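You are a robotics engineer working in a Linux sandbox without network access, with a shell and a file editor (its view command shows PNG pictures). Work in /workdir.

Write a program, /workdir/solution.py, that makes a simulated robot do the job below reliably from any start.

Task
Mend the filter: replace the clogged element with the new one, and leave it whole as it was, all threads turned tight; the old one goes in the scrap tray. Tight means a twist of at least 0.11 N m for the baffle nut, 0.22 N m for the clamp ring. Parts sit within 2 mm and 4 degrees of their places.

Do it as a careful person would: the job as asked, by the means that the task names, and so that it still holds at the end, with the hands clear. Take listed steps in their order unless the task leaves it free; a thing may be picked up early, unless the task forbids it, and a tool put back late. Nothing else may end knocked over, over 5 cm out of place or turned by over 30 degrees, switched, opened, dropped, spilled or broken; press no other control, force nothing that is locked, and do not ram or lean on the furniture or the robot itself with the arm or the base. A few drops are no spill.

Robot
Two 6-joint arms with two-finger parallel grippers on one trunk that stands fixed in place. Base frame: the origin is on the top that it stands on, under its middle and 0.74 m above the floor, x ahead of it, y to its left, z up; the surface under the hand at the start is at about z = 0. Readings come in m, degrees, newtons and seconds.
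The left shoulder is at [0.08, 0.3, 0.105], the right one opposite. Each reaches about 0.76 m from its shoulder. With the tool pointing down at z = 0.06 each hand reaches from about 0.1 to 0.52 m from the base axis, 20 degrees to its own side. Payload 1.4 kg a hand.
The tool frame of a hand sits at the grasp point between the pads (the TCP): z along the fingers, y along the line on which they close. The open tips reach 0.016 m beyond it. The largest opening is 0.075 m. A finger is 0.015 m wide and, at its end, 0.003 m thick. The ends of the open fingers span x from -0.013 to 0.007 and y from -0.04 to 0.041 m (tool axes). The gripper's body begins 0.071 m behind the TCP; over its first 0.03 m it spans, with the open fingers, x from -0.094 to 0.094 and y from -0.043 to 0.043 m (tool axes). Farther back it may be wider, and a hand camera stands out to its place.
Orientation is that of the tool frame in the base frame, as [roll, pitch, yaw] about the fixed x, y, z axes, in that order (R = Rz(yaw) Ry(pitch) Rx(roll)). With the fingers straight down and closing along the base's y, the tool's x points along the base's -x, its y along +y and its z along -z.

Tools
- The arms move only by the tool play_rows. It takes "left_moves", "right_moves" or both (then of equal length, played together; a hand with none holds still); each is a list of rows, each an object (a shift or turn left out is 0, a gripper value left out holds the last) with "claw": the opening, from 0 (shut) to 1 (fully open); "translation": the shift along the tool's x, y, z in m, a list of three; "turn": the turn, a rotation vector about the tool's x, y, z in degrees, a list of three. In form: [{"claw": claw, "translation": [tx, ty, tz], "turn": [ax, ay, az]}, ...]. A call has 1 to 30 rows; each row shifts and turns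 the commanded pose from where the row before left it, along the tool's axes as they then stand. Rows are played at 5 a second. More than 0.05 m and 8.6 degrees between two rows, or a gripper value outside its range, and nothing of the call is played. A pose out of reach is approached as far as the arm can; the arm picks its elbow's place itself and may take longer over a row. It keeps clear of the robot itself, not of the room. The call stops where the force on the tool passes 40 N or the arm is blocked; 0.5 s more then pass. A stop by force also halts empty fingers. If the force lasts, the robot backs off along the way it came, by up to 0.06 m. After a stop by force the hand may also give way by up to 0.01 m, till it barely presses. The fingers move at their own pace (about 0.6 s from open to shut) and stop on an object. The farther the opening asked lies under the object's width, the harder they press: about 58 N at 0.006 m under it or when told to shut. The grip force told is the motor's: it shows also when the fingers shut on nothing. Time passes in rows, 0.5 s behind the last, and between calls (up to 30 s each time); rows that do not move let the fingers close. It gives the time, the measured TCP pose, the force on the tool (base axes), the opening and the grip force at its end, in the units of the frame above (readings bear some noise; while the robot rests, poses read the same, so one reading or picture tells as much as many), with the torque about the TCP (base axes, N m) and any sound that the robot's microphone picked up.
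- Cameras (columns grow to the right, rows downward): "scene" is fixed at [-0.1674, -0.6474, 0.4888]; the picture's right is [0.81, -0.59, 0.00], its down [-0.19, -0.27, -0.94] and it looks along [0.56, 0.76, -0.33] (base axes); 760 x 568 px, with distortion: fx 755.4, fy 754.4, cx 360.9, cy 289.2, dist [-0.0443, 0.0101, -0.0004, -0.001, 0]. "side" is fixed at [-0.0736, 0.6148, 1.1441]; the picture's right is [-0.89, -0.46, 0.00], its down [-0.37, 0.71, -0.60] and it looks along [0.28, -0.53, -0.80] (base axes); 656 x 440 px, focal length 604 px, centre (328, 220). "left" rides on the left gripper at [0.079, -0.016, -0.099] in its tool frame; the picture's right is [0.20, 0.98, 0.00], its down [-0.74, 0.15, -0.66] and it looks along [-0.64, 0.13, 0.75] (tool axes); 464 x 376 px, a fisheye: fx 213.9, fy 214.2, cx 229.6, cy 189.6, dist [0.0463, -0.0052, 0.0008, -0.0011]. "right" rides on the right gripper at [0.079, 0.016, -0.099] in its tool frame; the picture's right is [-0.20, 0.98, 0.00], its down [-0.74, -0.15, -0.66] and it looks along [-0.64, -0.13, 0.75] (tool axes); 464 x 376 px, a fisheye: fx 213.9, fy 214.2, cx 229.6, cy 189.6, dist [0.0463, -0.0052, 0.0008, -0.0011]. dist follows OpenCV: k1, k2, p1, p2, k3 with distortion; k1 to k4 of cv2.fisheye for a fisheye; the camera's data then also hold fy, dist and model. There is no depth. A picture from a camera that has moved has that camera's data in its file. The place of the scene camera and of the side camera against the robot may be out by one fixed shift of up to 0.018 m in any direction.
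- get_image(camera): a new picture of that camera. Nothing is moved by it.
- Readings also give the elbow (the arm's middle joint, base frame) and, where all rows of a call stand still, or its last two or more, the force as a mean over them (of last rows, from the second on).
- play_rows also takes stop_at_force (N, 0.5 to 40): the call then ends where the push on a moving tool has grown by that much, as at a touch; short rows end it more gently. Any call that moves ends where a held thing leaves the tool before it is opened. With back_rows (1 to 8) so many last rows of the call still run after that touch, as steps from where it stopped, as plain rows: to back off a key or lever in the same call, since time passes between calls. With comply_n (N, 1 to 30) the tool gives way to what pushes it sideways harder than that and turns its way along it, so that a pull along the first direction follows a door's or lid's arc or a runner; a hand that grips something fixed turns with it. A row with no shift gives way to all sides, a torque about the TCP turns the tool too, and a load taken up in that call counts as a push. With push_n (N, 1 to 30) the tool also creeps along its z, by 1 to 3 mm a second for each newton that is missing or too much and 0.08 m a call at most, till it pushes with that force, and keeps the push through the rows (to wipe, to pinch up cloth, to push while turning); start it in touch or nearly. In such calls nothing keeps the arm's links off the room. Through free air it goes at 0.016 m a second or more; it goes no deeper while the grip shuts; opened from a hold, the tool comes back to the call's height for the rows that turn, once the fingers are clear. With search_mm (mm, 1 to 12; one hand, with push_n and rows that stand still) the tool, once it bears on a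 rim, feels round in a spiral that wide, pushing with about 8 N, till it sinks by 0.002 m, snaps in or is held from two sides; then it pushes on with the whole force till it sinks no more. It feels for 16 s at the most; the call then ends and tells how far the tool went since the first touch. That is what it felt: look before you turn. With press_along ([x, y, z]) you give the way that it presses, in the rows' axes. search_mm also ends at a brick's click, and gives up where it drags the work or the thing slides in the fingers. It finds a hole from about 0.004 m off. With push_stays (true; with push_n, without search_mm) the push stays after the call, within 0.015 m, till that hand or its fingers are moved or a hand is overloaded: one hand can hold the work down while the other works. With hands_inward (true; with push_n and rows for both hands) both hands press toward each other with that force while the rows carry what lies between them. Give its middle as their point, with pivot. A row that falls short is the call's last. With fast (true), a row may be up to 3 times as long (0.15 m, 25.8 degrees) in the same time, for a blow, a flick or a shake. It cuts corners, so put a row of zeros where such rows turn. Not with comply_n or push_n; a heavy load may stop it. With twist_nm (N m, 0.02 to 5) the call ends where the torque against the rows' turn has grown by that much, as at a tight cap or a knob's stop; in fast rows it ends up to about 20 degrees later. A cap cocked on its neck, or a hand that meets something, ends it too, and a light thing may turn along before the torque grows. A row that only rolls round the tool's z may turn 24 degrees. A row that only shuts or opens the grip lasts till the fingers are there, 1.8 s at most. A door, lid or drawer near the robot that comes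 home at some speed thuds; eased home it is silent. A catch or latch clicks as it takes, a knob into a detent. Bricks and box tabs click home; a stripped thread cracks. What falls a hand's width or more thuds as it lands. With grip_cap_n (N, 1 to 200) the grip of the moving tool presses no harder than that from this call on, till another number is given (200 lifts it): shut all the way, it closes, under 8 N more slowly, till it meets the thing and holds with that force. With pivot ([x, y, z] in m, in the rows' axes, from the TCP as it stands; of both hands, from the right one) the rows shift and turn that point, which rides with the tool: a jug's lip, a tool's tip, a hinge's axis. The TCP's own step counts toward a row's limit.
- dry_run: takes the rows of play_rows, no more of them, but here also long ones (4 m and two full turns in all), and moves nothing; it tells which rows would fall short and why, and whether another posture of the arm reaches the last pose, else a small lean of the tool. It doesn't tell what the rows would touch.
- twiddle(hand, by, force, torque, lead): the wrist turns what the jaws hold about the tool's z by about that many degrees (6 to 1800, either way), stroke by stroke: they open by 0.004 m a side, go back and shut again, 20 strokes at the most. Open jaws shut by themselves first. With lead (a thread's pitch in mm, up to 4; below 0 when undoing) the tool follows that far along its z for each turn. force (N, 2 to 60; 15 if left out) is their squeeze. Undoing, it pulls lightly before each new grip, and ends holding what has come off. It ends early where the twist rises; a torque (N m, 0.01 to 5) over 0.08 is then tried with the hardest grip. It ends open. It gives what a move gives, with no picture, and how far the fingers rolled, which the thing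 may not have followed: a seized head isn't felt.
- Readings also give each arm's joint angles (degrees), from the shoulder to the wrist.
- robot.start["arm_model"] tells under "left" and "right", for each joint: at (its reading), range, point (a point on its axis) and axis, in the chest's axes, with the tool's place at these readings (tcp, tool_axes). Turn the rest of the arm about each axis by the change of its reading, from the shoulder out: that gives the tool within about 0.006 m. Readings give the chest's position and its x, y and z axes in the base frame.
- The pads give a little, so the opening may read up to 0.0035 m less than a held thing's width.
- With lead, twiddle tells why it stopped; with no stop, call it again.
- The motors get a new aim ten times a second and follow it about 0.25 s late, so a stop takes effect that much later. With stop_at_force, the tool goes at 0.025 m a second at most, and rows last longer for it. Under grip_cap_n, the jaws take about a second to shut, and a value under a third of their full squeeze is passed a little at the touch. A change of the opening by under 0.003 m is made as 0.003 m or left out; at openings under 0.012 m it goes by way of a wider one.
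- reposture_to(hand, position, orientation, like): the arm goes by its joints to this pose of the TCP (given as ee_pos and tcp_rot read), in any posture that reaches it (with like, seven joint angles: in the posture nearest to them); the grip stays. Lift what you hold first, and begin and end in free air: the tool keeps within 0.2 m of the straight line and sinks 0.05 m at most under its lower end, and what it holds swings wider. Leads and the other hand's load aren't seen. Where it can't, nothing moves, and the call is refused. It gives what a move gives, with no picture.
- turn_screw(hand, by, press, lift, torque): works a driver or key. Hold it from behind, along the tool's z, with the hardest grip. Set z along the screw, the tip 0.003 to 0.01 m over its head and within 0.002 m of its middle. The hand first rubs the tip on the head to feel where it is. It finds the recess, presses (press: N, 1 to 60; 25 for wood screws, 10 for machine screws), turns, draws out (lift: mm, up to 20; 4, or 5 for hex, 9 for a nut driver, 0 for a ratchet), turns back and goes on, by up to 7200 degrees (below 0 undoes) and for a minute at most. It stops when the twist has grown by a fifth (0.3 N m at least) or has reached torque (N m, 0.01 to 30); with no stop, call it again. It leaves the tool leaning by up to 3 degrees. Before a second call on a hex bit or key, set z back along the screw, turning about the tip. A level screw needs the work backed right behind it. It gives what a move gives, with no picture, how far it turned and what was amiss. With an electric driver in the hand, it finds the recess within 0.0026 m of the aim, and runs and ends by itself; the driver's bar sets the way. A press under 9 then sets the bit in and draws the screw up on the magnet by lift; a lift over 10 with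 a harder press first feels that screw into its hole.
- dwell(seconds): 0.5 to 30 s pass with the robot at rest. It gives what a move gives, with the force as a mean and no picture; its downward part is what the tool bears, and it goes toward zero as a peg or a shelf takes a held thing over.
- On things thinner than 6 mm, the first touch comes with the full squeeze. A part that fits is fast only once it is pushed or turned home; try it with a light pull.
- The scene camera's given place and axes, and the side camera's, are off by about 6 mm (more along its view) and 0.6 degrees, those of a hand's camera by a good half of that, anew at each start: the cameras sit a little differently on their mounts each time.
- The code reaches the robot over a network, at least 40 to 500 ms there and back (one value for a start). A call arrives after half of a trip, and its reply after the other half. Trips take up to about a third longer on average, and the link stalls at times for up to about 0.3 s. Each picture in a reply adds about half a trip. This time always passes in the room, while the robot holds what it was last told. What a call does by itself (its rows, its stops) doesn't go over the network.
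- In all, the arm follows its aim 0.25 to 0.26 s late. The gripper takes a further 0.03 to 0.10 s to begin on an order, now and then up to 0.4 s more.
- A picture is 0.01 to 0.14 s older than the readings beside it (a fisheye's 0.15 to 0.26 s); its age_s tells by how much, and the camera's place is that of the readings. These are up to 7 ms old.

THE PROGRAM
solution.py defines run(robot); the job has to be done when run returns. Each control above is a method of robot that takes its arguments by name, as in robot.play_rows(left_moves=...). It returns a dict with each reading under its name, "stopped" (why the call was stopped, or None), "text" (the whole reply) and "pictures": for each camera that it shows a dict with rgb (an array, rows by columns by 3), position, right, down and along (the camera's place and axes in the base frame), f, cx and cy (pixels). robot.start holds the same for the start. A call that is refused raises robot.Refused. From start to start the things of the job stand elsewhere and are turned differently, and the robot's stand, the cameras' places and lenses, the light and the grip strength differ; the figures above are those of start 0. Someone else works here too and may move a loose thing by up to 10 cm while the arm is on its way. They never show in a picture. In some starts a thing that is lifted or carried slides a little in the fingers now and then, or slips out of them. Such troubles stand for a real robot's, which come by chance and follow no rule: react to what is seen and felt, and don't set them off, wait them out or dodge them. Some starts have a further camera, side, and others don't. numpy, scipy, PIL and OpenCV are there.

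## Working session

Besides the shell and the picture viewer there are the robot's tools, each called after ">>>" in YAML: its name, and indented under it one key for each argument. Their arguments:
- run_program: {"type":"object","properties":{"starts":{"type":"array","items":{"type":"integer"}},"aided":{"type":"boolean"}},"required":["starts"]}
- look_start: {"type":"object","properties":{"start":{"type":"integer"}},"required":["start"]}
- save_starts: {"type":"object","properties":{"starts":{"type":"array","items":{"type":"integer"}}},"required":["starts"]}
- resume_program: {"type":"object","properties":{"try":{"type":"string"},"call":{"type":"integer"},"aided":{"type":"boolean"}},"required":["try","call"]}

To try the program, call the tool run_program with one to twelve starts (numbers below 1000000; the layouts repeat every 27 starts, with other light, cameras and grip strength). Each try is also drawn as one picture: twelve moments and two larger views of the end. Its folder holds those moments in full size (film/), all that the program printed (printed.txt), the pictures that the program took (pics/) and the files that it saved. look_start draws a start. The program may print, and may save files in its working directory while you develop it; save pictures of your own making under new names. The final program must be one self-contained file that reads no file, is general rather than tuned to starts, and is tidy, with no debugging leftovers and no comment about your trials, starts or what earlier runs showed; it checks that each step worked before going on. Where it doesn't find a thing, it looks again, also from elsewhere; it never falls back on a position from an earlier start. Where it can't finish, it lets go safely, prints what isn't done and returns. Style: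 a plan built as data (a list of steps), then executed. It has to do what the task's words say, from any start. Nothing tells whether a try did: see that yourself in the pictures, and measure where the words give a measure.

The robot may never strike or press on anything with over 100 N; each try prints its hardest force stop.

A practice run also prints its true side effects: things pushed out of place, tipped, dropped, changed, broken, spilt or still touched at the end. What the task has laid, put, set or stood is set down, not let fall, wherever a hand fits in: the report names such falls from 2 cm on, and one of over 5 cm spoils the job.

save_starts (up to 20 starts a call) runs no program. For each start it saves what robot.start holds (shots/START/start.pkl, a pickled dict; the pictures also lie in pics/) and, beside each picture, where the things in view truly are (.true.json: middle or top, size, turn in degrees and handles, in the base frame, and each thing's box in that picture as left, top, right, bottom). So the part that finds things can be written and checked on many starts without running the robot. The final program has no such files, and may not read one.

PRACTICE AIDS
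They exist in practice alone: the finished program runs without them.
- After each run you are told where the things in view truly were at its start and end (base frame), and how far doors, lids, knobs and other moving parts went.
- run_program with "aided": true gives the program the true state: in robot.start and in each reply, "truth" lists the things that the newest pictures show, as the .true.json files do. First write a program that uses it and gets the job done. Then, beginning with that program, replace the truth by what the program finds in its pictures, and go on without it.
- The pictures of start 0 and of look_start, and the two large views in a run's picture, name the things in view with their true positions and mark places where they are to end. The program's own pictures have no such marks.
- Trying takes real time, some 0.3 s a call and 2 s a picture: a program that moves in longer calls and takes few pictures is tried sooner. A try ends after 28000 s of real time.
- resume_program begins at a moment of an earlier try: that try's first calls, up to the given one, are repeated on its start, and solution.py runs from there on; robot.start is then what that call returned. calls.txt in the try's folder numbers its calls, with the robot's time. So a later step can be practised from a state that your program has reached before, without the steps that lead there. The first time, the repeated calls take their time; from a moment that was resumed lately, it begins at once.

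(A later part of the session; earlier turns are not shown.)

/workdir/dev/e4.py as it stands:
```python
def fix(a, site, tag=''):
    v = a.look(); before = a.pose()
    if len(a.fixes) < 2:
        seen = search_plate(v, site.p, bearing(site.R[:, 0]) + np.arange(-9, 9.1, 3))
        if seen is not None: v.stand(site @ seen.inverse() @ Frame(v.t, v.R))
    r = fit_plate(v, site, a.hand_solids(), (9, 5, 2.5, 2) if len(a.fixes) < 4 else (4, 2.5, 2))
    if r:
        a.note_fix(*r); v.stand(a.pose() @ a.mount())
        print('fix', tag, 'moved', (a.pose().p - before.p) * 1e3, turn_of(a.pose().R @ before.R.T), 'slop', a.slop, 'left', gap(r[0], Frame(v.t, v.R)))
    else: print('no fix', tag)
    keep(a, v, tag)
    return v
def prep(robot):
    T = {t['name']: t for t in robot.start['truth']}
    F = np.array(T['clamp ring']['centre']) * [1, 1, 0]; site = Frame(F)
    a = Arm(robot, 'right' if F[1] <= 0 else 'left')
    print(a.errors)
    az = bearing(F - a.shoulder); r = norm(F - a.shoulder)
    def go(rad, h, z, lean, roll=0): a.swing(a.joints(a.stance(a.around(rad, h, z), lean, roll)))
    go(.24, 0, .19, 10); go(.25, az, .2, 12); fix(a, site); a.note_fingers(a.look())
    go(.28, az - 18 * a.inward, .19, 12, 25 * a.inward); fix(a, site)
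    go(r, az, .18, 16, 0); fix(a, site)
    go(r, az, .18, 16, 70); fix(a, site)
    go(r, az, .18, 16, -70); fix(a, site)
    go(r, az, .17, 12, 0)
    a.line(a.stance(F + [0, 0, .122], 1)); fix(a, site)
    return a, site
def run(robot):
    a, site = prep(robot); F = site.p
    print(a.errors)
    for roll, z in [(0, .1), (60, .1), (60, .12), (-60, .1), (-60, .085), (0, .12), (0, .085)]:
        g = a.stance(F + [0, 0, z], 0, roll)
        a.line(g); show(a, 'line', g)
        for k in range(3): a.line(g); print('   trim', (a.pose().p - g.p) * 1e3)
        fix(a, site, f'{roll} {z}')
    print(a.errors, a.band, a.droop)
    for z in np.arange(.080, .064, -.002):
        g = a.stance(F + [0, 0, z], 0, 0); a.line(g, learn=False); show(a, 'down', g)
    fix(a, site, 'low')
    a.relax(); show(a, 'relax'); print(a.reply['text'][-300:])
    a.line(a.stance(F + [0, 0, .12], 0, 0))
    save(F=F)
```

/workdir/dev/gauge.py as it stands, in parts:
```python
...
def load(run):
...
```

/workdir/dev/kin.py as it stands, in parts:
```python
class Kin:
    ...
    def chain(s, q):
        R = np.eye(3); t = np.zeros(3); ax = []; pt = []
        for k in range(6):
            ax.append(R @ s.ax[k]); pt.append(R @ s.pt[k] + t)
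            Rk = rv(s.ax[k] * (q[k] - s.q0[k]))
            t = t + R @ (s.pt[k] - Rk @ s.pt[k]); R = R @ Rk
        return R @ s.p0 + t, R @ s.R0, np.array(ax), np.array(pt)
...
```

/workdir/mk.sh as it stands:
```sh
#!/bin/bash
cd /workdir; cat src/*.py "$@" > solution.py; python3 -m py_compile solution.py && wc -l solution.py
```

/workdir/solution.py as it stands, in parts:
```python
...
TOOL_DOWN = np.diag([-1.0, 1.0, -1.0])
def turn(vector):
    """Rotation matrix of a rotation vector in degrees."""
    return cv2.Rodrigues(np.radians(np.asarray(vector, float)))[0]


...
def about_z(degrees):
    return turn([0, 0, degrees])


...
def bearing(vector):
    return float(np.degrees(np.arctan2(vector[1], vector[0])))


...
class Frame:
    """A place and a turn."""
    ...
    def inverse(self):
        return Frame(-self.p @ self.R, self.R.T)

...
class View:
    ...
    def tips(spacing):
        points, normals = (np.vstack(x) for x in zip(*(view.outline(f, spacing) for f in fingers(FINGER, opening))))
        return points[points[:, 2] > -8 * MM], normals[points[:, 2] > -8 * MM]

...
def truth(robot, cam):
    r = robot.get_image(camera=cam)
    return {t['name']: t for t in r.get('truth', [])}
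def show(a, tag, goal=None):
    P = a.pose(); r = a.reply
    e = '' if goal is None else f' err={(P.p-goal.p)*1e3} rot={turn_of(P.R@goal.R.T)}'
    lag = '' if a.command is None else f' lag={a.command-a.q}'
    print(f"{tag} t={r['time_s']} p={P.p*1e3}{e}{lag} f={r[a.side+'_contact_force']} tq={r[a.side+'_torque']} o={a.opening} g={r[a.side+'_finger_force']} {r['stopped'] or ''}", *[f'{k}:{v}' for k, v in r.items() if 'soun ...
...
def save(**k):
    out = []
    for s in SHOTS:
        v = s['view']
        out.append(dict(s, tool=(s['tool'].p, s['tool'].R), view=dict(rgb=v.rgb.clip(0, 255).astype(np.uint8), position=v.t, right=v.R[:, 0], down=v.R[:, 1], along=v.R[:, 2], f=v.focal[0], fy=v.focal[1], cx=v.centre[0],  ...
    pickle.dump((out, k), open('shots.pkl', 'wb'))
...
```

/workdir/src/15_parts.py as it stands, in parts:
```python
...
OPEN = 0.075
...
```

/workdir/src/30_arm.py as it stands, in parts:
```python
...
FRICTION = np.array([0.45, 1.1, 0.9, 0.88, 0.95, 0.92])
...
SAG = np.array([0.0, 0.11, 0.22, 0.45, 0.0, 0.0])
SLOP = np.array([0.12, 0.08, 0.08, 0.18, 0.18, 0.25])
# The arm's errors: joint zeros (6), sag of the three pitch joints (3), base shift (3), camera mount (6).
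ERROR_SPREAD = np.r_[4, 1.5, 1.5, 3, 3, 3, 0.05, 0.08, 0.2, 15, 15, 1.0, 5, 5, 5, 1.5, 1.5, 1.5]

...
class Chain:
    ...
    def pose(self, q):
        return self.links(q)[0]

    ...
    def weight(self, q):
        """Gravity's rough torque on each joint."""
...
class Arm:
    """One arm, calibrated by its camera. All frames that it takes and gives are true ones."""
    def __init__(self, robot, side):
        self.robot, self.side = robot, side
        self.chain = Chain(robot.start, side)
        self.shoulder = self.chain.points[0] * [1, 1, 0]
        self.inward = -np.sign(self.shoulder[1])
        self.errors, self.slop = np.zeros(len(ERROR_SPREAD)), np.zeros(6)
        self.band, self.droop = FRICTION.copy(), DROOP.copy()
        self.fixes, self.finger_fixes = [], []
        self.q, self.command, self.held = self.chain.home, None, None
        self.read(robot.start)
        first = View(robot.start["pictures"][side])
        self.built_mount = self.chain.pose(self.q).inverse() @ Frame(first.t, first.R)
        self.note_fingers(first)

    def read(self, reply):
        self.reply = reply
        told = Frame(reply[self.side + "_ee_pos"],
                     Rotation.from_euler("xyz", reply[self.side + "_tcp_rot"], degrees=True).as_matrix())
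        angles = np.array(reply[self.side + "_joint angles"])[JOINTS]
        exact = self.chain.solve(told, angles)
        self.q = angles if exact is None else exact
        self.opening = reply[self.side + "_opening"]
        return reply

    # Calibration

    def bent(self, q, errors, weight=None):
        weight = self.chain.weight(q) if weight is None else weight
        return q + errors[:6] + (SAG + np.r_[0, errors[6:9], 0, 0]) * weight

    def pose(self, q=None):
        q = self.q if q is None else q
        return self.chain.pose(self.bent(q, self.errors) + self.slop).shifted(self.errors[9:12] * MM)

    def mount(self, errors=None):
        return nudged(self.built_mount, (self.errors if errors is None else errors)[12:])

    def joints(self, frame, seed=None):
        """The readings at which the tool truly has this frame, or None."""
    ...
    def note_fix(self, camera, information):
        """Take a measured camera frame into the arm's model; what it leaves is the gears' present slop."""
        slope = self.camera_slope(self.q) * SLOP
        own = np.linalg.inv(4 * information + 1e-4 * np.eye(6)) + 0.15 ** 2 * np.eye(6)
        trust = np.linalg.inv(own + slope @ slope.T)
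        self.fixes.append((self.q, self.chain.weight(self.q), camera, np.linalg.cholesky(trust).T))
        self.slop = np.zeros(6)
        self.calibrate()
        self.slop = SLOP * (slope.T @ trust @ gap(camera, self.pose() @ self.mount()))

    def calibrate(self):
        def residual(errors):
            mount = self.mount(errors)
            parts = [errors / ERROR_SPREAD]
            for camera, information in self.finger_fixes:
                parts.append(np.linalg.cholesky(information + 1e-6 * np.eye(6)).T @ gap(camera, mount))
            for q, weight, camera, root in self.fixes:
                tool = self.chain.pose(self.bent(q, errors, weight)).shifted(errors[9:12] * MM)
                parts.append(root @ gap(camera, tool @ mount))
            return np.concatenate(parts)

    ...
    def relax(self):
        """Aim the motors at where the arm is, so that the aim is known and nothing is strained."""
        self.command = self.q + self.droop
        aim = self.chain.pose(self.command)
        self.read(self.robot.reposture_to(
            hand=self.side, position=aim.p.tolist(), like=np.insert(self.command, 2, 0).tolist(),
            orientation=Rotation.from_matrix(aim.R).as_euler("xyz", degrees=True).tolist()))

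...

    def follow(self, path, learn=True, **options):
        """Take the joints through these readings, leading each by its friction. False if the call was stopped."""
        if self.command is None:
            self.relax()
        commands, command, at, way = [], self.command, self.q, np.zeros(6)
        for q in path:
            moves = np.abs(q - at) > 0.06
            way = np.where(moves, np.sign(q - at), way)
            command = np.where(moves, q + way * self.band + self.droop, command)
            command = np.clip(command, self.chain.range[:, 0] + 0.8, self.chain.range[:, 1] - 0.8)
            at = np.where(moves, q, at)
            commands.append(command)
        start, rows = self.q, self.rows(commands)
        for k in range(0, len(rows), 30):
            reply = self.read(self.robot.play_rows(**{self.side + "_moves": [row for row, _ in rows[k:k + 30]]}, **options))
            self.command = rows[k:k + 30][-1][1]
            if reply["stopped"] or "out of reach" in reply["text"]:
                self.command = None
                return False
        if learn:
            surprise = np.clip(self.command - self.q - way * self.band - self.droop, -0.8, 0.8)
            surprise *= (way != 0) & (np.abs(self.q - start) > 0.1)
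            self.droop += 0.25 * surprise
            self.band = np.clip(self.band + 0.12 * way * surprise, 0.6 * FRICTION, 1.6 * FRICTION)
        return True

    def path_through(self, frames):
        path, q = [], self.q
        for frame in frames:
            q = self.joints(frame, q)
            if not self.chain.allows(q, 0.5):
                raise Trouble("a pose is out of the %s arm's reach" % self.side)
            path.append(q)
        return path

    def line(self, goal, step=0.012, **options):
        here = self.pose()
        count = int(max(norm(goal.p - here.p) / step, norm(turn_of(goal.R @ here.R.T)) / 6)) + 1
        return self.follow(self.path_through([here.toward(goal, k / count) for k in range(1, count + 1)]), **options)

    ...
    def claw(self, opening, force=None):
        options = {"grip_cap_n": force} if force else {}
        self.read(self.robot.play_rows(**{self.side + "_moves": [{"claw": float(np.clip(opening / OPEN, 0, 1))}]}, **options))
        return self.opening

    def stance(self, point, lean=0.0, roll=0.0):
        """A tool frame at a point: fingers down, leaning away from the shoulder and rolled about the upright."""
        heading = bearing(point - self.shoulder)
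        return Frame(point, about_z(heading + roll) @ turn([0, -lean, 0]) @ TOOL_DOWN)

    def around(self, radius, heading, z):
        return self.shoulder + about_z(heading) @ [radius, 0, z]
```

```bash
cd /workdir
python3 - <<'EOF'
s=open('/workdir/src/30_arm.py').read()
s=s.replace("SLOP = np.array([0.12, 0.08, 0.08, 0.18, 0.18, 0.25])","BACKLASH = np.array([0.1, 0.03, 0.03, 0.05, 0.1, 0.15])\nSLOP = np.array([0.07, 0.05, 0.05, 0.13, 0.13, 0.15])")
s=s.replace("""base shift (3), camera mount (6).
ERROR_SPREAD = np.r_[4, 1.5, 1.5, 3, 3, 3, 0.05, 0.08, 0.2, 15, 15, 1.0, 5, 5, 5, 1.5, 1.5, 1.5]""","""base shift (3), camera mount (6), backlash (6).
ERROR_SPREAD = np.r_[4, 1.5, 1.5, 3, 3, 3, 0.05, 0.08, 0.2, 15, 15, 1.0, 5, 5, 5, 1.5, 1.5, 1.5, [0.08] * 6]""")
s=s.replace("""        self.q, self.command, self.held = self.chain.home, None, None
""","""        self.motors, self.flank = self.chain.home, np.zeros(6)
        self.command, self.held = None, None
""")
s=s.replace("self.chain.pose(self.q).inverse() @","self.chain.pose(self.motors).inverse() @")
s=s.replace("""        self.q = angles if exact is None else exact
""","""        self.track(angles if exact is None else exact)
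""")
s=s.replace("""    # Calibration
""",'''    def track(self, motors):
        """Follow which flank of its gear each joint lies on (-1 to 1)."""
        self.flank = np.clip(self.flank + (motors - self.motors) / 0.15, -1, 1)
        self.motors = motors

    @property
    def backlash(self):
        return BACKLASH + self.errors[18:]

    @property
    def q(self):
        return self.motors - self.backlash * self.flank

    # Calibration
''')
s=s.replace("errors is None else errors)[12:])","errors is None else errors)[12:18])")
s=s.replace("self.fixes.append((self.q, self.chain.weight(self.q),","self.fixes.append((self.motors, self.flank, self.chain.weight(self.q),")
s=s.replace("""            for q, weight, camera, root in self.fixes:
""","""            for motors, flank, weight, camera, root in self.fixes:
                q = motors - (BACKLASH + errors[18:]) * flank
""")
s=s.replace("self.command = self.q + self.droop","self.command = self.motors + self.droop")
old=s[s.index("        commands, command, at, way = [], self.command"):s.index("    def path_through")]
new='''        commands, command, at, way, turned = [], self.command, self.q, np.zeros(6), self.motors
        for q in path:
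            moves = np.abs(q - at) > 0.08
            turned = np.where(moves & (np.sign(q - at) == -way), at + way * self.backlash, turned)
            way = np.where(moves, np.sign(q - at), way)
            command = np.where(moves, q + way * (lead * self.band + self.backlash) + self.droop, command)
            command = np.clip(command, self.chain.range[:, 0] + 0.8, self.chain.range[:, 1] - 0.8)
            at = np.where(moves, q, at)
            commands.append(command)
        start, flank, rows = self.motors, self.flank, self.rows(commands)
        for k in range(0, len(rows), 30):
            reply = self.read(self.robot.play_rows(**{self.side + "_moves": [row for row, _ in rows[k:k + 30]]}, **options))
            self.command = rows[k:k + 30][-1][1]
            if reply["stopped"] or "out of reach" in reply["text"]:
                self.command = None
                return False
        self.flank = np.clip(np.clip(flank + (turned - start) / 0.15, -1, 1) + (self.motors - turned) / 0.15, -1, 1)
        if learn:
            surprise = np.clip(self.command - self.motors - way * self.band - self.droop, -0.8, 0.8)
            surprise *= way * (self.motors - turned) > 0.5
            self.droop += 0.2 * surprise
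            self.band = np.clip(self.band + 0.12 * way * surprise, 0.6 * FRICTION, 1.6 * FRICTION)
        return True

'''
s=s.replace(old,new).replace("def follow(self, path, learn=True, **options)","def follow(self, path, learn=True, lead=1.0, **options)")
s=s.replace('''    def stance(self, point, lean=0.0, roll=0.0):
        """A tool frame at a point: fingers down, leaning away from the shoulder and rolled about the upright."""
        heading = bearing(point - self.shoulder)
        return Frame(point, about_z(heading + roll) @ turn([0, -lean, 0]) @ TOOL_DOWN)
''','''    def stance(self, point, lean=0.0, roll=0.0, depth=0.0):
        """The tool's frame with a point between its pads, so deep towards the tips.

        The fingers point down, lean away from the shoulder, and the whole is then rolled about the upright.
        """
        R = about_z(bearing(point - self.shoulder) + roll) @ turn([0, -lean, 0]) @ TOOL_DOWN
        return Frame(point - depth * R[:, 2], R)
''')
open('/workdir/src/30_arm.py','w').write(s)
s=open('/workdir/dev/dbg.py').read().replace("a.command-a.q","a.command-a.motors")
open('/workdir/dev/dbg.py','w').write(s)
s=open('/workdir/dev/e4.py').read()
s=s[:s.index("def run(robot)")].replace("        print('fix', tag,","        0 and print('fix', tag,").replace("    print(a.errors)\n","")
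s+='''
def tr(a, names):
    T = truth(a.robot, a.side)
    print('    truth', [(n[:6], (np.array(T[n]['centre'])*1e3).tolist(), T[n]['yaw'], T[n]['tilt']) for n in names if n in T])
'''
open('/workdir/dev/prep.py','w').write(s)
EOF
cat > /tmp/t.py <<'EOF'
import pickle
exec(open('/workdir/solution.py').read())
class Rb: start=pickle.load(open('/workdir/shots/2/start.pkl','rb'))
a=Arm(Rb,'right')
for r in (.22,.28,.32,.36):
  for lean in (-14,-18):
    out=[]
    for roll in range(-135,136,15):
        q=a.joints(a.stance(a.around(r,55,.066),lean,roll,.008))
        out.append('%3d:%s'%(roll,'--' if q is None else '%2.0f/%.0f'%(q[3],q[5])))
    print(r,lean,' '.join(out[:10]))
EOF
./mk.sh dev/dbg.py dev/prep.py; python3 /tmp/t.py
```

```text
649 solution.py
0.22 -14 -135:59/115 -120:61/98 -105:63/82 -90:65/68 -75:68/55 -60:70/43 -45:72/32 -30:74/21 -15:75/11   0:75/-0
0.22 -18 -135:57/112 -120:59/94 -105:62/79 -90:66/65 -75:69/53 -60:72/41 -45:75/30 -30:77/20 -15:78/10   0:78/-0
0.28 -14 -135:53/120 -120:57/103 -105:61/87 -90:65/73 -75:69/59 -60:72/46 -45:75/34 -30:78/23 -15:79/11   0:80/-0
0.28 -18 -135:51/118 -120:55/101 -105:60/85 -90:65/70 -75:70/57 -60:75/44 -45:78/33 -30:81/21 -15:83/11   0:84/-0
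0.32 -14 -135:52/123 -120:56/106 -105:61/90 -90:66/75 -75:71/61 -60:75/48 -45:79/35 -30:82/23 -15:84/12   0:85/-0
0.32 -18 -135:49/121 -120:54/104 -105:60/87 -90:66/73 -75:72/59 -60:78/46 -45:83/34 -30:86/22 -15:89/11   0:90/-0
0.36 -14 -135:52/124 -120:57/107 -105:63/91 -90:68/76 -75:74/62 -60:80/49 -45:85/36 -30:89/24 -15:91/12   0:92/-0
0.36 -18 -135:49/123 -120:55/106 -105:62/90 -90:69/74 -75:76/60 -60:83/47 -45:89/35 -30:94/23 -15:98/11   0:99/-0
```

```bash
cd /workdir; cat > dev/e5.py <<'EOF'
def run(robot):
    a, site = prep(robot); F = site.p
    lo, hi = sorted([-50 * a.inward, -125 * a.inward])
    def at(roll, z, lean=-18): return a.stance(F + [0, 0, z], lean, roll, .008)
    a.line(at(lo, .105, 0)); fix(a, site)
    a.line(at(lo, .08)); fix(a, site, 'above')
    z = .060
    for zz in (.07, .064, z):
        g = at(lo, zz); a.line(g, step=.004); show(a, 'down', g)
    fix(a, site, 'ring')
    for k in range(12):
        a.claw(0, 30); show(a, 'grip', at(lo, z))
        rolls = np.linspace(lo, hi, 13)[1:]
        for part in np.split(rolls, 4 if k == 0 else 1):
            ok = a.follow(a.path_through([at(r, z + .002 * (r - lo) / 360) for r in part]), learn=False); show(a, 'turn', at(part[-1], z))
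        z += .002 * (hi - lo) / 360
        if k in (0, 5, 11): fix(a, site, 'turned')
        a.claw(OPEN)
        tr(a, ['clamp ring', 'filter bowl'])
        a.follow(a.path_through([at(r, z) for r in rolls[::-1]] + [at(lo, z)]))
    print(a.errors, a.band, a.droop)
    save(F=F)
EOF
./mk.sh dev/dbg.py dev/prep.py dev/e5.py
```

```text
671 solution.py
```

>>> run_program:
  starts: [0]
  aided: true

```text
start 0: the program crashed; ended at 33 s after 23 calls; force stops 0; side effects: none; picture: runs/008_start0/film.png
truly, at the start (base frame, m): new element middle [0.388, -0.193, 0.018], turned 177.0 degrees; filter bowl middle [0.26, -0.05, 0.098], turned -90.0 degrees; baffle nut middle [0.26, -0.05, 0.098], turned -90.0 degrees; clamp ring middle [0.26, -0.05, 0.057], turned -90.0 degrees; clogged element middle [0.26, -0.05, 0.072], turned -90.0 degrees; scrap top [0.177, 0.148, 0.004], turned -95.0 degrees; scrap tray middle [0.177, 0.148, 0.015], turned -95.0 degrees; filter leaflet middle [0.589, -0.05, 0.234], turned -90.0 degrees
truly, at the end (base frame, m): new element middle [0.388, -0.193, 0.018], turned 177.0 degrees; filter bowl middle [0.26, -0.05, 0.098], turned -90.0 degrees; baffle nut middle [0.26, -0.05, 0.098], turned -90.0 degrees; clamp ring middle [0.26, -0.05, 0.057], turned -90.0 degrees; clogged element middle [0.26, -0.05, 0.072], turned -90.0 degrees; scrap top [0.177, 0.148, 0.004], turned -95.0 degrees; scrap tray middle [0.177, 0.148, 0.015], turned -95.0 degrees; filter leaflet middle [0.589, -0.05, 0.234], turned -90.0 degrees
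Traceback (most recent call last):
  File "solution.py", line 654, in run
    a.line(at(lo, .105, 0)); fix(a, site)
    ~~~~~~^^^^^^^^^^^^^^^^^
  File "solution.py", line 569, in line
    return self.follow(self.path_through([here.toward(goal, k / count) for k in range(1, count + 1)]), **options)
                       ~~~~~~~~~~~~~~~~~^^^^^^^^^^^^^^^^^^^^^^^^^^^^^^^^^^^^^^^^^^^^^^^^^^^^^^^^^^^^^
  File "solution.py", line 562, in path_through
    raise Trouble("a pose is out of the %s arm's reach" % self.side)
<run_path>.Trouble: a pose is out of the right arm's reach
```

```bash
cd /workdir; cat $(ls -d runs/* | tail -1)/printed.txt | sed 's/ p=\[[^]]*\]//; s/  */ /g' | cut -c1-200 | head -32
```

```text
Traceback (most recent call last):
 File "solution.py", line 654, in run
 a.line(at(lo, .105, 0)); fix(a, site)
 ~~~~~~^^^^^^^^^^^^^^^^^
 File "solution.py", line 569, in line
 return self.follow(self.path_through([here.toward(goal, k / count) for k in range(1, count + 1)]), **options)
 ~~~~~~~~~~~~~~~~~^^^^^^^^^^^^^^^^^^^^^^^^^^^^^^^^^^^^^^^^^^^^^^^^^^^^^^^^^^^^^
 File "solution.py", line 562, in path_through
 raise Trouble("a pose is out of the %s arm's reach" % self.side)
<run_path>.Trouble: a pose is out of the right arm's reach
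```

```bash
cd /workdir; cat mk.sh; wc -l src/* dev/*; ls runs
```

```text
#!/bin/bash
cd /workdir; cat src/*.py "$@" > solution.py; python3 -m py_compile solution.py && wc -l solution.py
   57 src/10_geom.py
   43 src/15_parts.py
  227 src/20_view.py
  273 src/30_arm.py
   69 dev/ba.py
   47 dev/base.py
   19 dev/dbg.py
   24 dev/e1.py
   21 dev/e2.py
   52 dev/e3.py
   42 dev/e4.py
   22 dev/e5.py
   43 dev/fing.py
   28 dev/fitm.py
   28 dev/gauge.py
   29 dev/kin.py
    4 dev/last.py
    7 dev/mont.py
   30 dev/prep.py
   33 dev/vis.py
 1098 total
003_start0
004_start0
004_start2
005_start0
005_start13
005_start2
005_start4
006_start0
006_start2
006_start4
007_start0
008_start0
```

```bash
cd /workdir; cat src/10_geom.py src/15_parts.py src/20_view.py
```

```text
import cv2
import numpy as np
from scipy.ndimage import gaussian_filter1d, map_coordinates
from scipy.optimize import least_squares
from scipy.spatial import ConvexHull
from scipy.spatial.transform import Rotation

MM = 0.001
UP = np.array([0.0, 0.0, 1.0])
TOOL_DOWN = np.diag([-1.0, 1.0, -1.0])


def turn(vector):
    """Rotation matrix of a rotation vector in degrees."""
    return cv2.Rodrigues(np.radians(np.asarray(vector, float)))[0]


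def turn_of(matrix):
    return Rotation.from_matrix(matrix).as_rotvec(degrees=True)


def about_z(degrees):
    return turn([0, 0, degrees])


def norm(vector):
    return float(np.linalg.norm(vector))


def unit(vectors):
    return vectors / (np.linalg.norm(vectors, axis=-1, keepdims=True) + 1e-12)


def bearing(vector):
    return float(np.degrees(np.arctan2(vector[1], vector[0])))


def wrap(degrees):
    return (degrees + 180) % 360 - 180


def lathe(profile, count=48):
    """Points on a solid of revolution about z, from (radius, height) pairs."""
    a = np.linspace(0, 2 * np.pi, count, endpoint=False)
    return np.vstack([np.c_[r * np.cos(a), r * np.sin(a), np.full(count, z)] for r, z in profile])


def box(xs, ys, zs):
    return np.array([[x, y, z] for x in xs for y in ys for z in zs], float)


def jacobian(function, x, step):
    """Value and forward-difference derivative of a function."""
    value = function(x)
    return value, np.stack([(function(x + step * e) - value) / step for e in np.eye(len(x))], -1)


WOOD = np.array([205, 170, 125], np.float32)
PLATE = box([-50, 50], [-75, 75], [0, 3]) * MM
HEAD_SOLIDS = [box([-33, 33], [-31, 31], [3, 45]) * MM, box([-11, 11], [-64, 64], [12, 34]) * MM,
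               lathe([(30, 45), (30, 72), (23, 130), (5, 147)], 16) * MM]
FINGER = np.vstack([box([-5.6, 5.9], [0.2, 2.9], [16]), box([-38.2, 7.1], [0.2, 9.1], [-24])]) * MM
FINGER_BULK = np.vstack([FINGER, box([-92, 9], [0, 26], [-71]) * MM])
PALM = box([-94, 12], [-66, 66], [-71, -101]) * MM
OPEN = 0.075


def fingers(shape, opening):
    return [(shape + [0, opening / 2, 0]) * [1, side, 1] for side in (-1, 1)]


class Frame:
    """A place and a turn."""

    def __init__(self, p, R=np.eye(3)):
        self.p, self.R = np.array(p, float), np.array(R, float)

    def place(self, points):
        return np.asarray(points) @ self.R.T + self.p

    def local(self, points):
        return (np.asarray(points) - self.p) @ self.R

    def __matmul__(self, other):
        return Frame(self.place(other.p), self.R @ other.R)

    def inverse(self):
        return Frame(-self.p @ self.R, self.R.T)

    def shifted(self, shift):
        return Frame(self.p + shift, self.R)

    def turned(self, vector, pivot=None):
        pivot, R = self.p if pivot is None else pivot, turn(vector)
        return Frame(pivot + R @ (self.p - pivot), R @ self.R)

    def toward(self, other, share):
        return Frame(self.p + share * (other.p - self.p), turn(share * turn_of(other.R @ self.R.T)) @ self.R)


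class View:
    """A hand camera's picture with its lens and its place (t, R) in the base frame."""

    def __init__(self, picture):
        self.rgb = np.asarray(picture["rgb"], np.float32)
        self.focal = np.array([picture["f"], picture.get("fy", picture["f"])])
        self.centre = np.array([picture["cx"], picture["cy"]])
        self.k = np.asarray(picture["dist"], float)
        self.t = np.array(picture["position"], float)
        axes = np.array([picture["right"], picture["down"], picture["along"]]).T
        self.R = Rotation.from_matrix(axes).as_matrix()
        height, width = self.rgb.shape[:2]
        rows, columns = np.mgrid[:height, :width]
        self.lit = np.hypot(columns - self.centre[0], rows - self.centre[1]) < 0.51 * width
        self.rgb *= WOOD / self.wood_colour()

    def stand(self, frame):
        self.t, self.R = frame.p, frame.R

    def wood_colour(self):
        """The bench fills most of the upper picture: its colour sets balance and exposure."""
        half = self.rgb.shape[0] // 2
        pixels = self.rgb[:half:3, ::3][self.lit[:half:3, ::3]]
        warmth = (pixels[:, 0] - pixels[:, 2]) / (pixels.sum(1) + 1)
        bench = (warmth > 0.04) & (warmth < 0.3) & (pixels[:, 1] > 0.65 * pixels[:, 0]) & (pixels[:, 1] > 50)
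        return np.median(pixels[bench], 0) if bench.sum() > 200 else WOOD

    def bend(self, angle):
        a = angle * angle
        return 1 + a * (self.k[0] + a * (self.k[1] + a * (self.k[2] + a * self.k[3])))

    def lens(self, local):
        radius = np.hypot(local[..., 0], local[..., 1]) + 1e-12
        angle = np.arctan2(radius, local[..., 2])
        return local[..., :2] * (angle * self.bend(angle) / radius)[..., None] * self.focal + self.centre

    def pixels(self, points):
        return self.lens((np.asarray(points) - self.t) @ self.R)

    def rays(self, pixels):
        flat = (np.asarray(pixels, float) - self.centre) / self.focal
        bent = np.linalg.norm(flat, axis=-1) + 1e-12
        angle = bent
        for _ in range(6):
            angle = bent / self.bend(angle)
        local = np.concatenate([flat * (np.sin(angle) / bent)[..., None], np.cos(angle)[..., None]], -1)
        return local @ self.R.T

    def on_level(self, pixels, z):
        """Where the pixels' rays meet the level z."""
        rays = self.rays(pixels)
        return self.t + rays * ((z - self.t[2]) / np.minimum(rays[..., 2], -1e-3))[..., None]

    def sample(self, image, pixels):
        at = [pixels[..., 1], pixels[..., 0]]
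        if image.ndim == 2:
            return map_coordinates(image, at, order=1)
        return np.stack([map_coordinates(image[..., c], at, order=1) for c in range(3)], -1)

    def shows(self, pixels):
        return self.sample(self.lit.astype(np.float32), pixels) > 0.99

    def facing(self, points):
        """A flat projection about the points' middle, in which straight lines stay straight."""
        along = unit(points.mean(0) - self.t)
        right = unit(np.cross(self.R[:, 1], along))
        frame = np.c_[right, np.cross(along, right), along]

        def project(p):
            local = (p - self.t) @ frame
            return local[..., :2] / np.maximum(local[..., 2:], 1e-4)
        return project

    def outline(self, points, spacing=2.5):
        """Points along the silhouette of a convex solid, and the outward normals in the picture."""
        corners = points[ConvexHull(self.facing(points)(points)).vertices]
        loop = np.vstack([corners, corners[:1]])
        run = np.r_[0, np.cumsum(np.linalg.norm(np.diff(self.pixels(loop), axis=0), axis=1))]
        count = max(12, int(run[-1] / spacing))
        marks = (np.arange(count) + 0.5) * run[-1] / count
        at, ahead, behind = (np.stack([np.interp(marks + s, run, loop[:, c], period=run[-1]) for c in range(3)], 1)
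                             for s in (0, 1, -1))
        tangent = unit(self.pixels(ahead) - self.pixels(behind))
        return at, np.c_[tangent[:, 1], -tangent[:, 0]]

    def covered(self, points, solids, margin=0.0):
        """Which points lie within the silhouette of one of these convex solids (margin in radians)."""
        hidden = np.zeros(len(points), bool)
        for solid in solids:
            project = self.facing(solid)
            sides = ConvexHull(project(solid)).equations
            hidden |= (project(points) @ sides[:, :2].T + sides[:, 2]).max(1) < margin
        return hidden

    def edges(self, signal, pixels, normals, reach):
        """Along each normal, the steepest fall of the signal: its offset and the colours on both sides."""
        steps = np.arange(-reach - 4, reach + 4.1, 0.5)
        lines = pixels[:, None] + steps[:, None] * normals[:, None]
        across = np.c_[-normals[:, 1], normals[:, 0]][:, None]
        profile = sum(self.sample(signal, lines + s * across) for s in (-0.8, 0, 0.8)) / 3
        fall = -gaussian_filter1d(profile, 1.8, axis=1, order=1)
        best = (fall * np.exp(-0.5 * (steps / (1.2 * reach)) ** 2))[:, 8:-8].argmax(1) + 8
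        row = np.arange(len(best))
        for _ in range(2):
            best = np.clip(best + np.argmax([fall[row, best + d] for d in (-1, 0, 1)], 0) - 1, 6, len(steps) - 7)
        before, peak, after = (fall[row, best + d] for d in (-1, 0, 1))
        offset = steps[best] + 0.25 * np.clip((after - before) / np.maximum(2 * peak - before - after, 1e-6), -2, 2)
        found = pixels + offset[:, None] * normals
        inner, outer = (self.sample(self.rgb, found + s * normals) for s in (-2.5, 2.5))
        sound = (peak > 0) & (peak >= before) & (peak >= after) & self.shows(found + 3 * normals) & self.shows(found - 3 * normals)
        return found, inner, outer, sound


def warmth(rgb):
    return (rgb[..., 0] - rgb[..., 2]) / (rgb.sum(-1) + 15)


def is_wood(rgb):
    return (warmth(rgb) > 0.08) & (warmth(rgb) < 0.29) & (rgb[..., 1] > 0.66 * rgb[..., 0]) & (rgb[..., 0] > 60)


def is_blue(rgb):
    return (warmth(rgb) < -0.2) & (rgb[..., 2] > 1.3 * rgb[..., 1]) & (rgb[..., 2] > 45)


def align(residual, start, spread, scale=0.6, rounds=6):
    """Robust fit of pixel residuals under a prior about zero: the result and its information matrix."""
    x = np.array(start, float)
    prior = np.diag(1 / np.square(spread))
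    for _ in range(rounds):
        error, slope = jacobian(residual, x, 1e-2)
        weight = 1 / (1 + (error / scale) ** 2) / max(scale, 0.6) ** 2
        information = slope.T @ (slope * weight[:, None])
        x -= np.linalg.solve(information + prior, slope.T @ (weight * error) + prior @ x)
    return x, information, residual(x)


def fit_camera(view, seek, reaches, spread):
    """Move the camera till known edges fit the picture: (its frame, the fit's information) or None.

    seek(reach) gives the edges as points, their normals in the picture and the pixels where they were found.
    The six unknowns are a shift in mm and a turn in quarter degrees.
    """
    start, x = Frame(view.t, view.R), np.zeros(6)
    try:
        for reach in reaches:
            points, normals, found = seek(reach)
            if len(points) < 30:
                return None

            def residual(x):
                return ((view.lens(nudged(start, x).local(points)) - found) * normals).sum(1)

            x, information, error = align(residual, x, spread, max(0.4, reach / 5))
            view.stand(nudged(start, x))
    finally:
        view.stand(start)
    return (nudged(start, x), information) if (np.abs(error) < 0.8).sum() > max(30, 0.7 * len(error)) else None


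def nudged(frame, x):
    return Frame(frame.p + x[:3] * MM, turn(x[3:] / 4) @ frame.R)


def gap(measured, expected):
    """The nudge that takes one frame to the other."""
    return np.r_[(measured.p - expected.p) / MM, 4 * turn_of(measured.R @ expected.R.T)]


def fit_plate(view, site, blockers, reaches):
    plate = site.place(PLATE)
    blockers = blockers + [site.place(solid) for solid in HEAD_SOLIDS]
    signal = view.rgb[..., 2] - view.rgb[..., 0]

    def seek(reach):
        points, normals = view.outline(plate)
        found, inner, outer, good = view.edges(signal, view.pixels(points), normals, reach)
        good &= is_wood(outer) & (warmth(inner) < 0.06) & ~is_blue(inner) & ~view.covered(points, blockers, 0.015)
        return points[good], normals[good], found[good]

    return fit_camera(view, seek, reaches, [25] * 6)


def fit_fingers(view, opening):
    """The camera's frame in the tool's, from the finger tips against the bench. The view stands in the tool's frame."""
    def tips(spacing):
        points, normals = (np.vstack(x) for x in zip(*(view.outline(f, spacing) for f in fingers(FINGER, opening))))
        return points[points[:, 2] > -8 * MM], normals[points[:, 2] > -8 * MM]

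    def seek(reach):
        points, normals = tips(1.2)
        found, inner, outer, good = view.edges(-view.rgb[..., 0], view.pixels(points), normals, reach)
        good &= is_wood(outer) & (inner[:, 0] < 0.75 * outer[:, 0])
        return points[good], normals[good], found[good]

    points, normals = tips(2.0)
    shifts = box(*[np.arange(-15, 15.1, 1.5)] * 3) * MM
    pixels = view.lens((points - view.t - shifts[:, None]) @ view.R)
    bench = np.clip(cv2.GaussianBlur(view.rgb[..., 0] - 0.5 * view.rgb[..., 2], (0, 0), 0.8), 20, 90)
    contrast = (view.sample(bench, pixels + 2 * normals) - view.sample(bench, pixels - 2 * normals)).mean(1)
    view.t = view.t + shifts[contrast.argmax()]
    return fit_camera(view, seek, (3, 2), [10, 10, 10, 0.3, 0.3, 0.3])


def search_plate(view, near, yaws):
    """The frame of the grey rectangle on the bench round a point, or None."""
    edge = np.vstack([box([-50, 50], np.linspace(-70, 70, 15), [0]), box(np.linspace(-45, 45, 10), [-75, 75], [0])]) * MM
    outward = np.where(np.abs(edge) > [49 * MM, 74 * MM, 1], np.sign(edge), 0) * 5 * MM
    shifts = box(*[np.arange(-24, 24.1, 3)] * 2, [0]) * MM + [near[0], near[1], 3 * MM]
    wood, grey = (cv2.GaussianBlur(mask.astype(np.float32), (0, 0), 1.2) for mask in
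                  (is_wood(view.rgb) & view.lit, (warmth(view.rgb) < 0.06) & ~is_blue(view.rgb) & view.lit))
    best = 0.0, None
    for yaw in yaws:
        outer, inner = (view.pixels((edge + s * outward) @ about_z(yaw).T + shifts[:, None]) for s in (1, -1))
        score = (view.sample(wood, outer) * view.sample(grey, inner)).mean(1)
        if score.max() > best[0]:
            best = score.max(), Frame(shifts[score.argmax()] * [1, 1, 0], about_z(yaw))
    return best[1] if best[0] > 0.4 else None


def blobs(mask, least):
    """The pixels of each connected patch, largest first."""
    count, labels, stats, _ = cv2.connectedComponentsWithStats(mask.astype(np.uint8))
    order = sorted(range(1, count), key=lambda k: -stats[k, cv2.CC_STAT_AREA])
    return [np.argwhere(labels == k)[:, ::-1].astype(float) for k in order if stats[k, cv2.CC_STAT_AREA] >= least]
```

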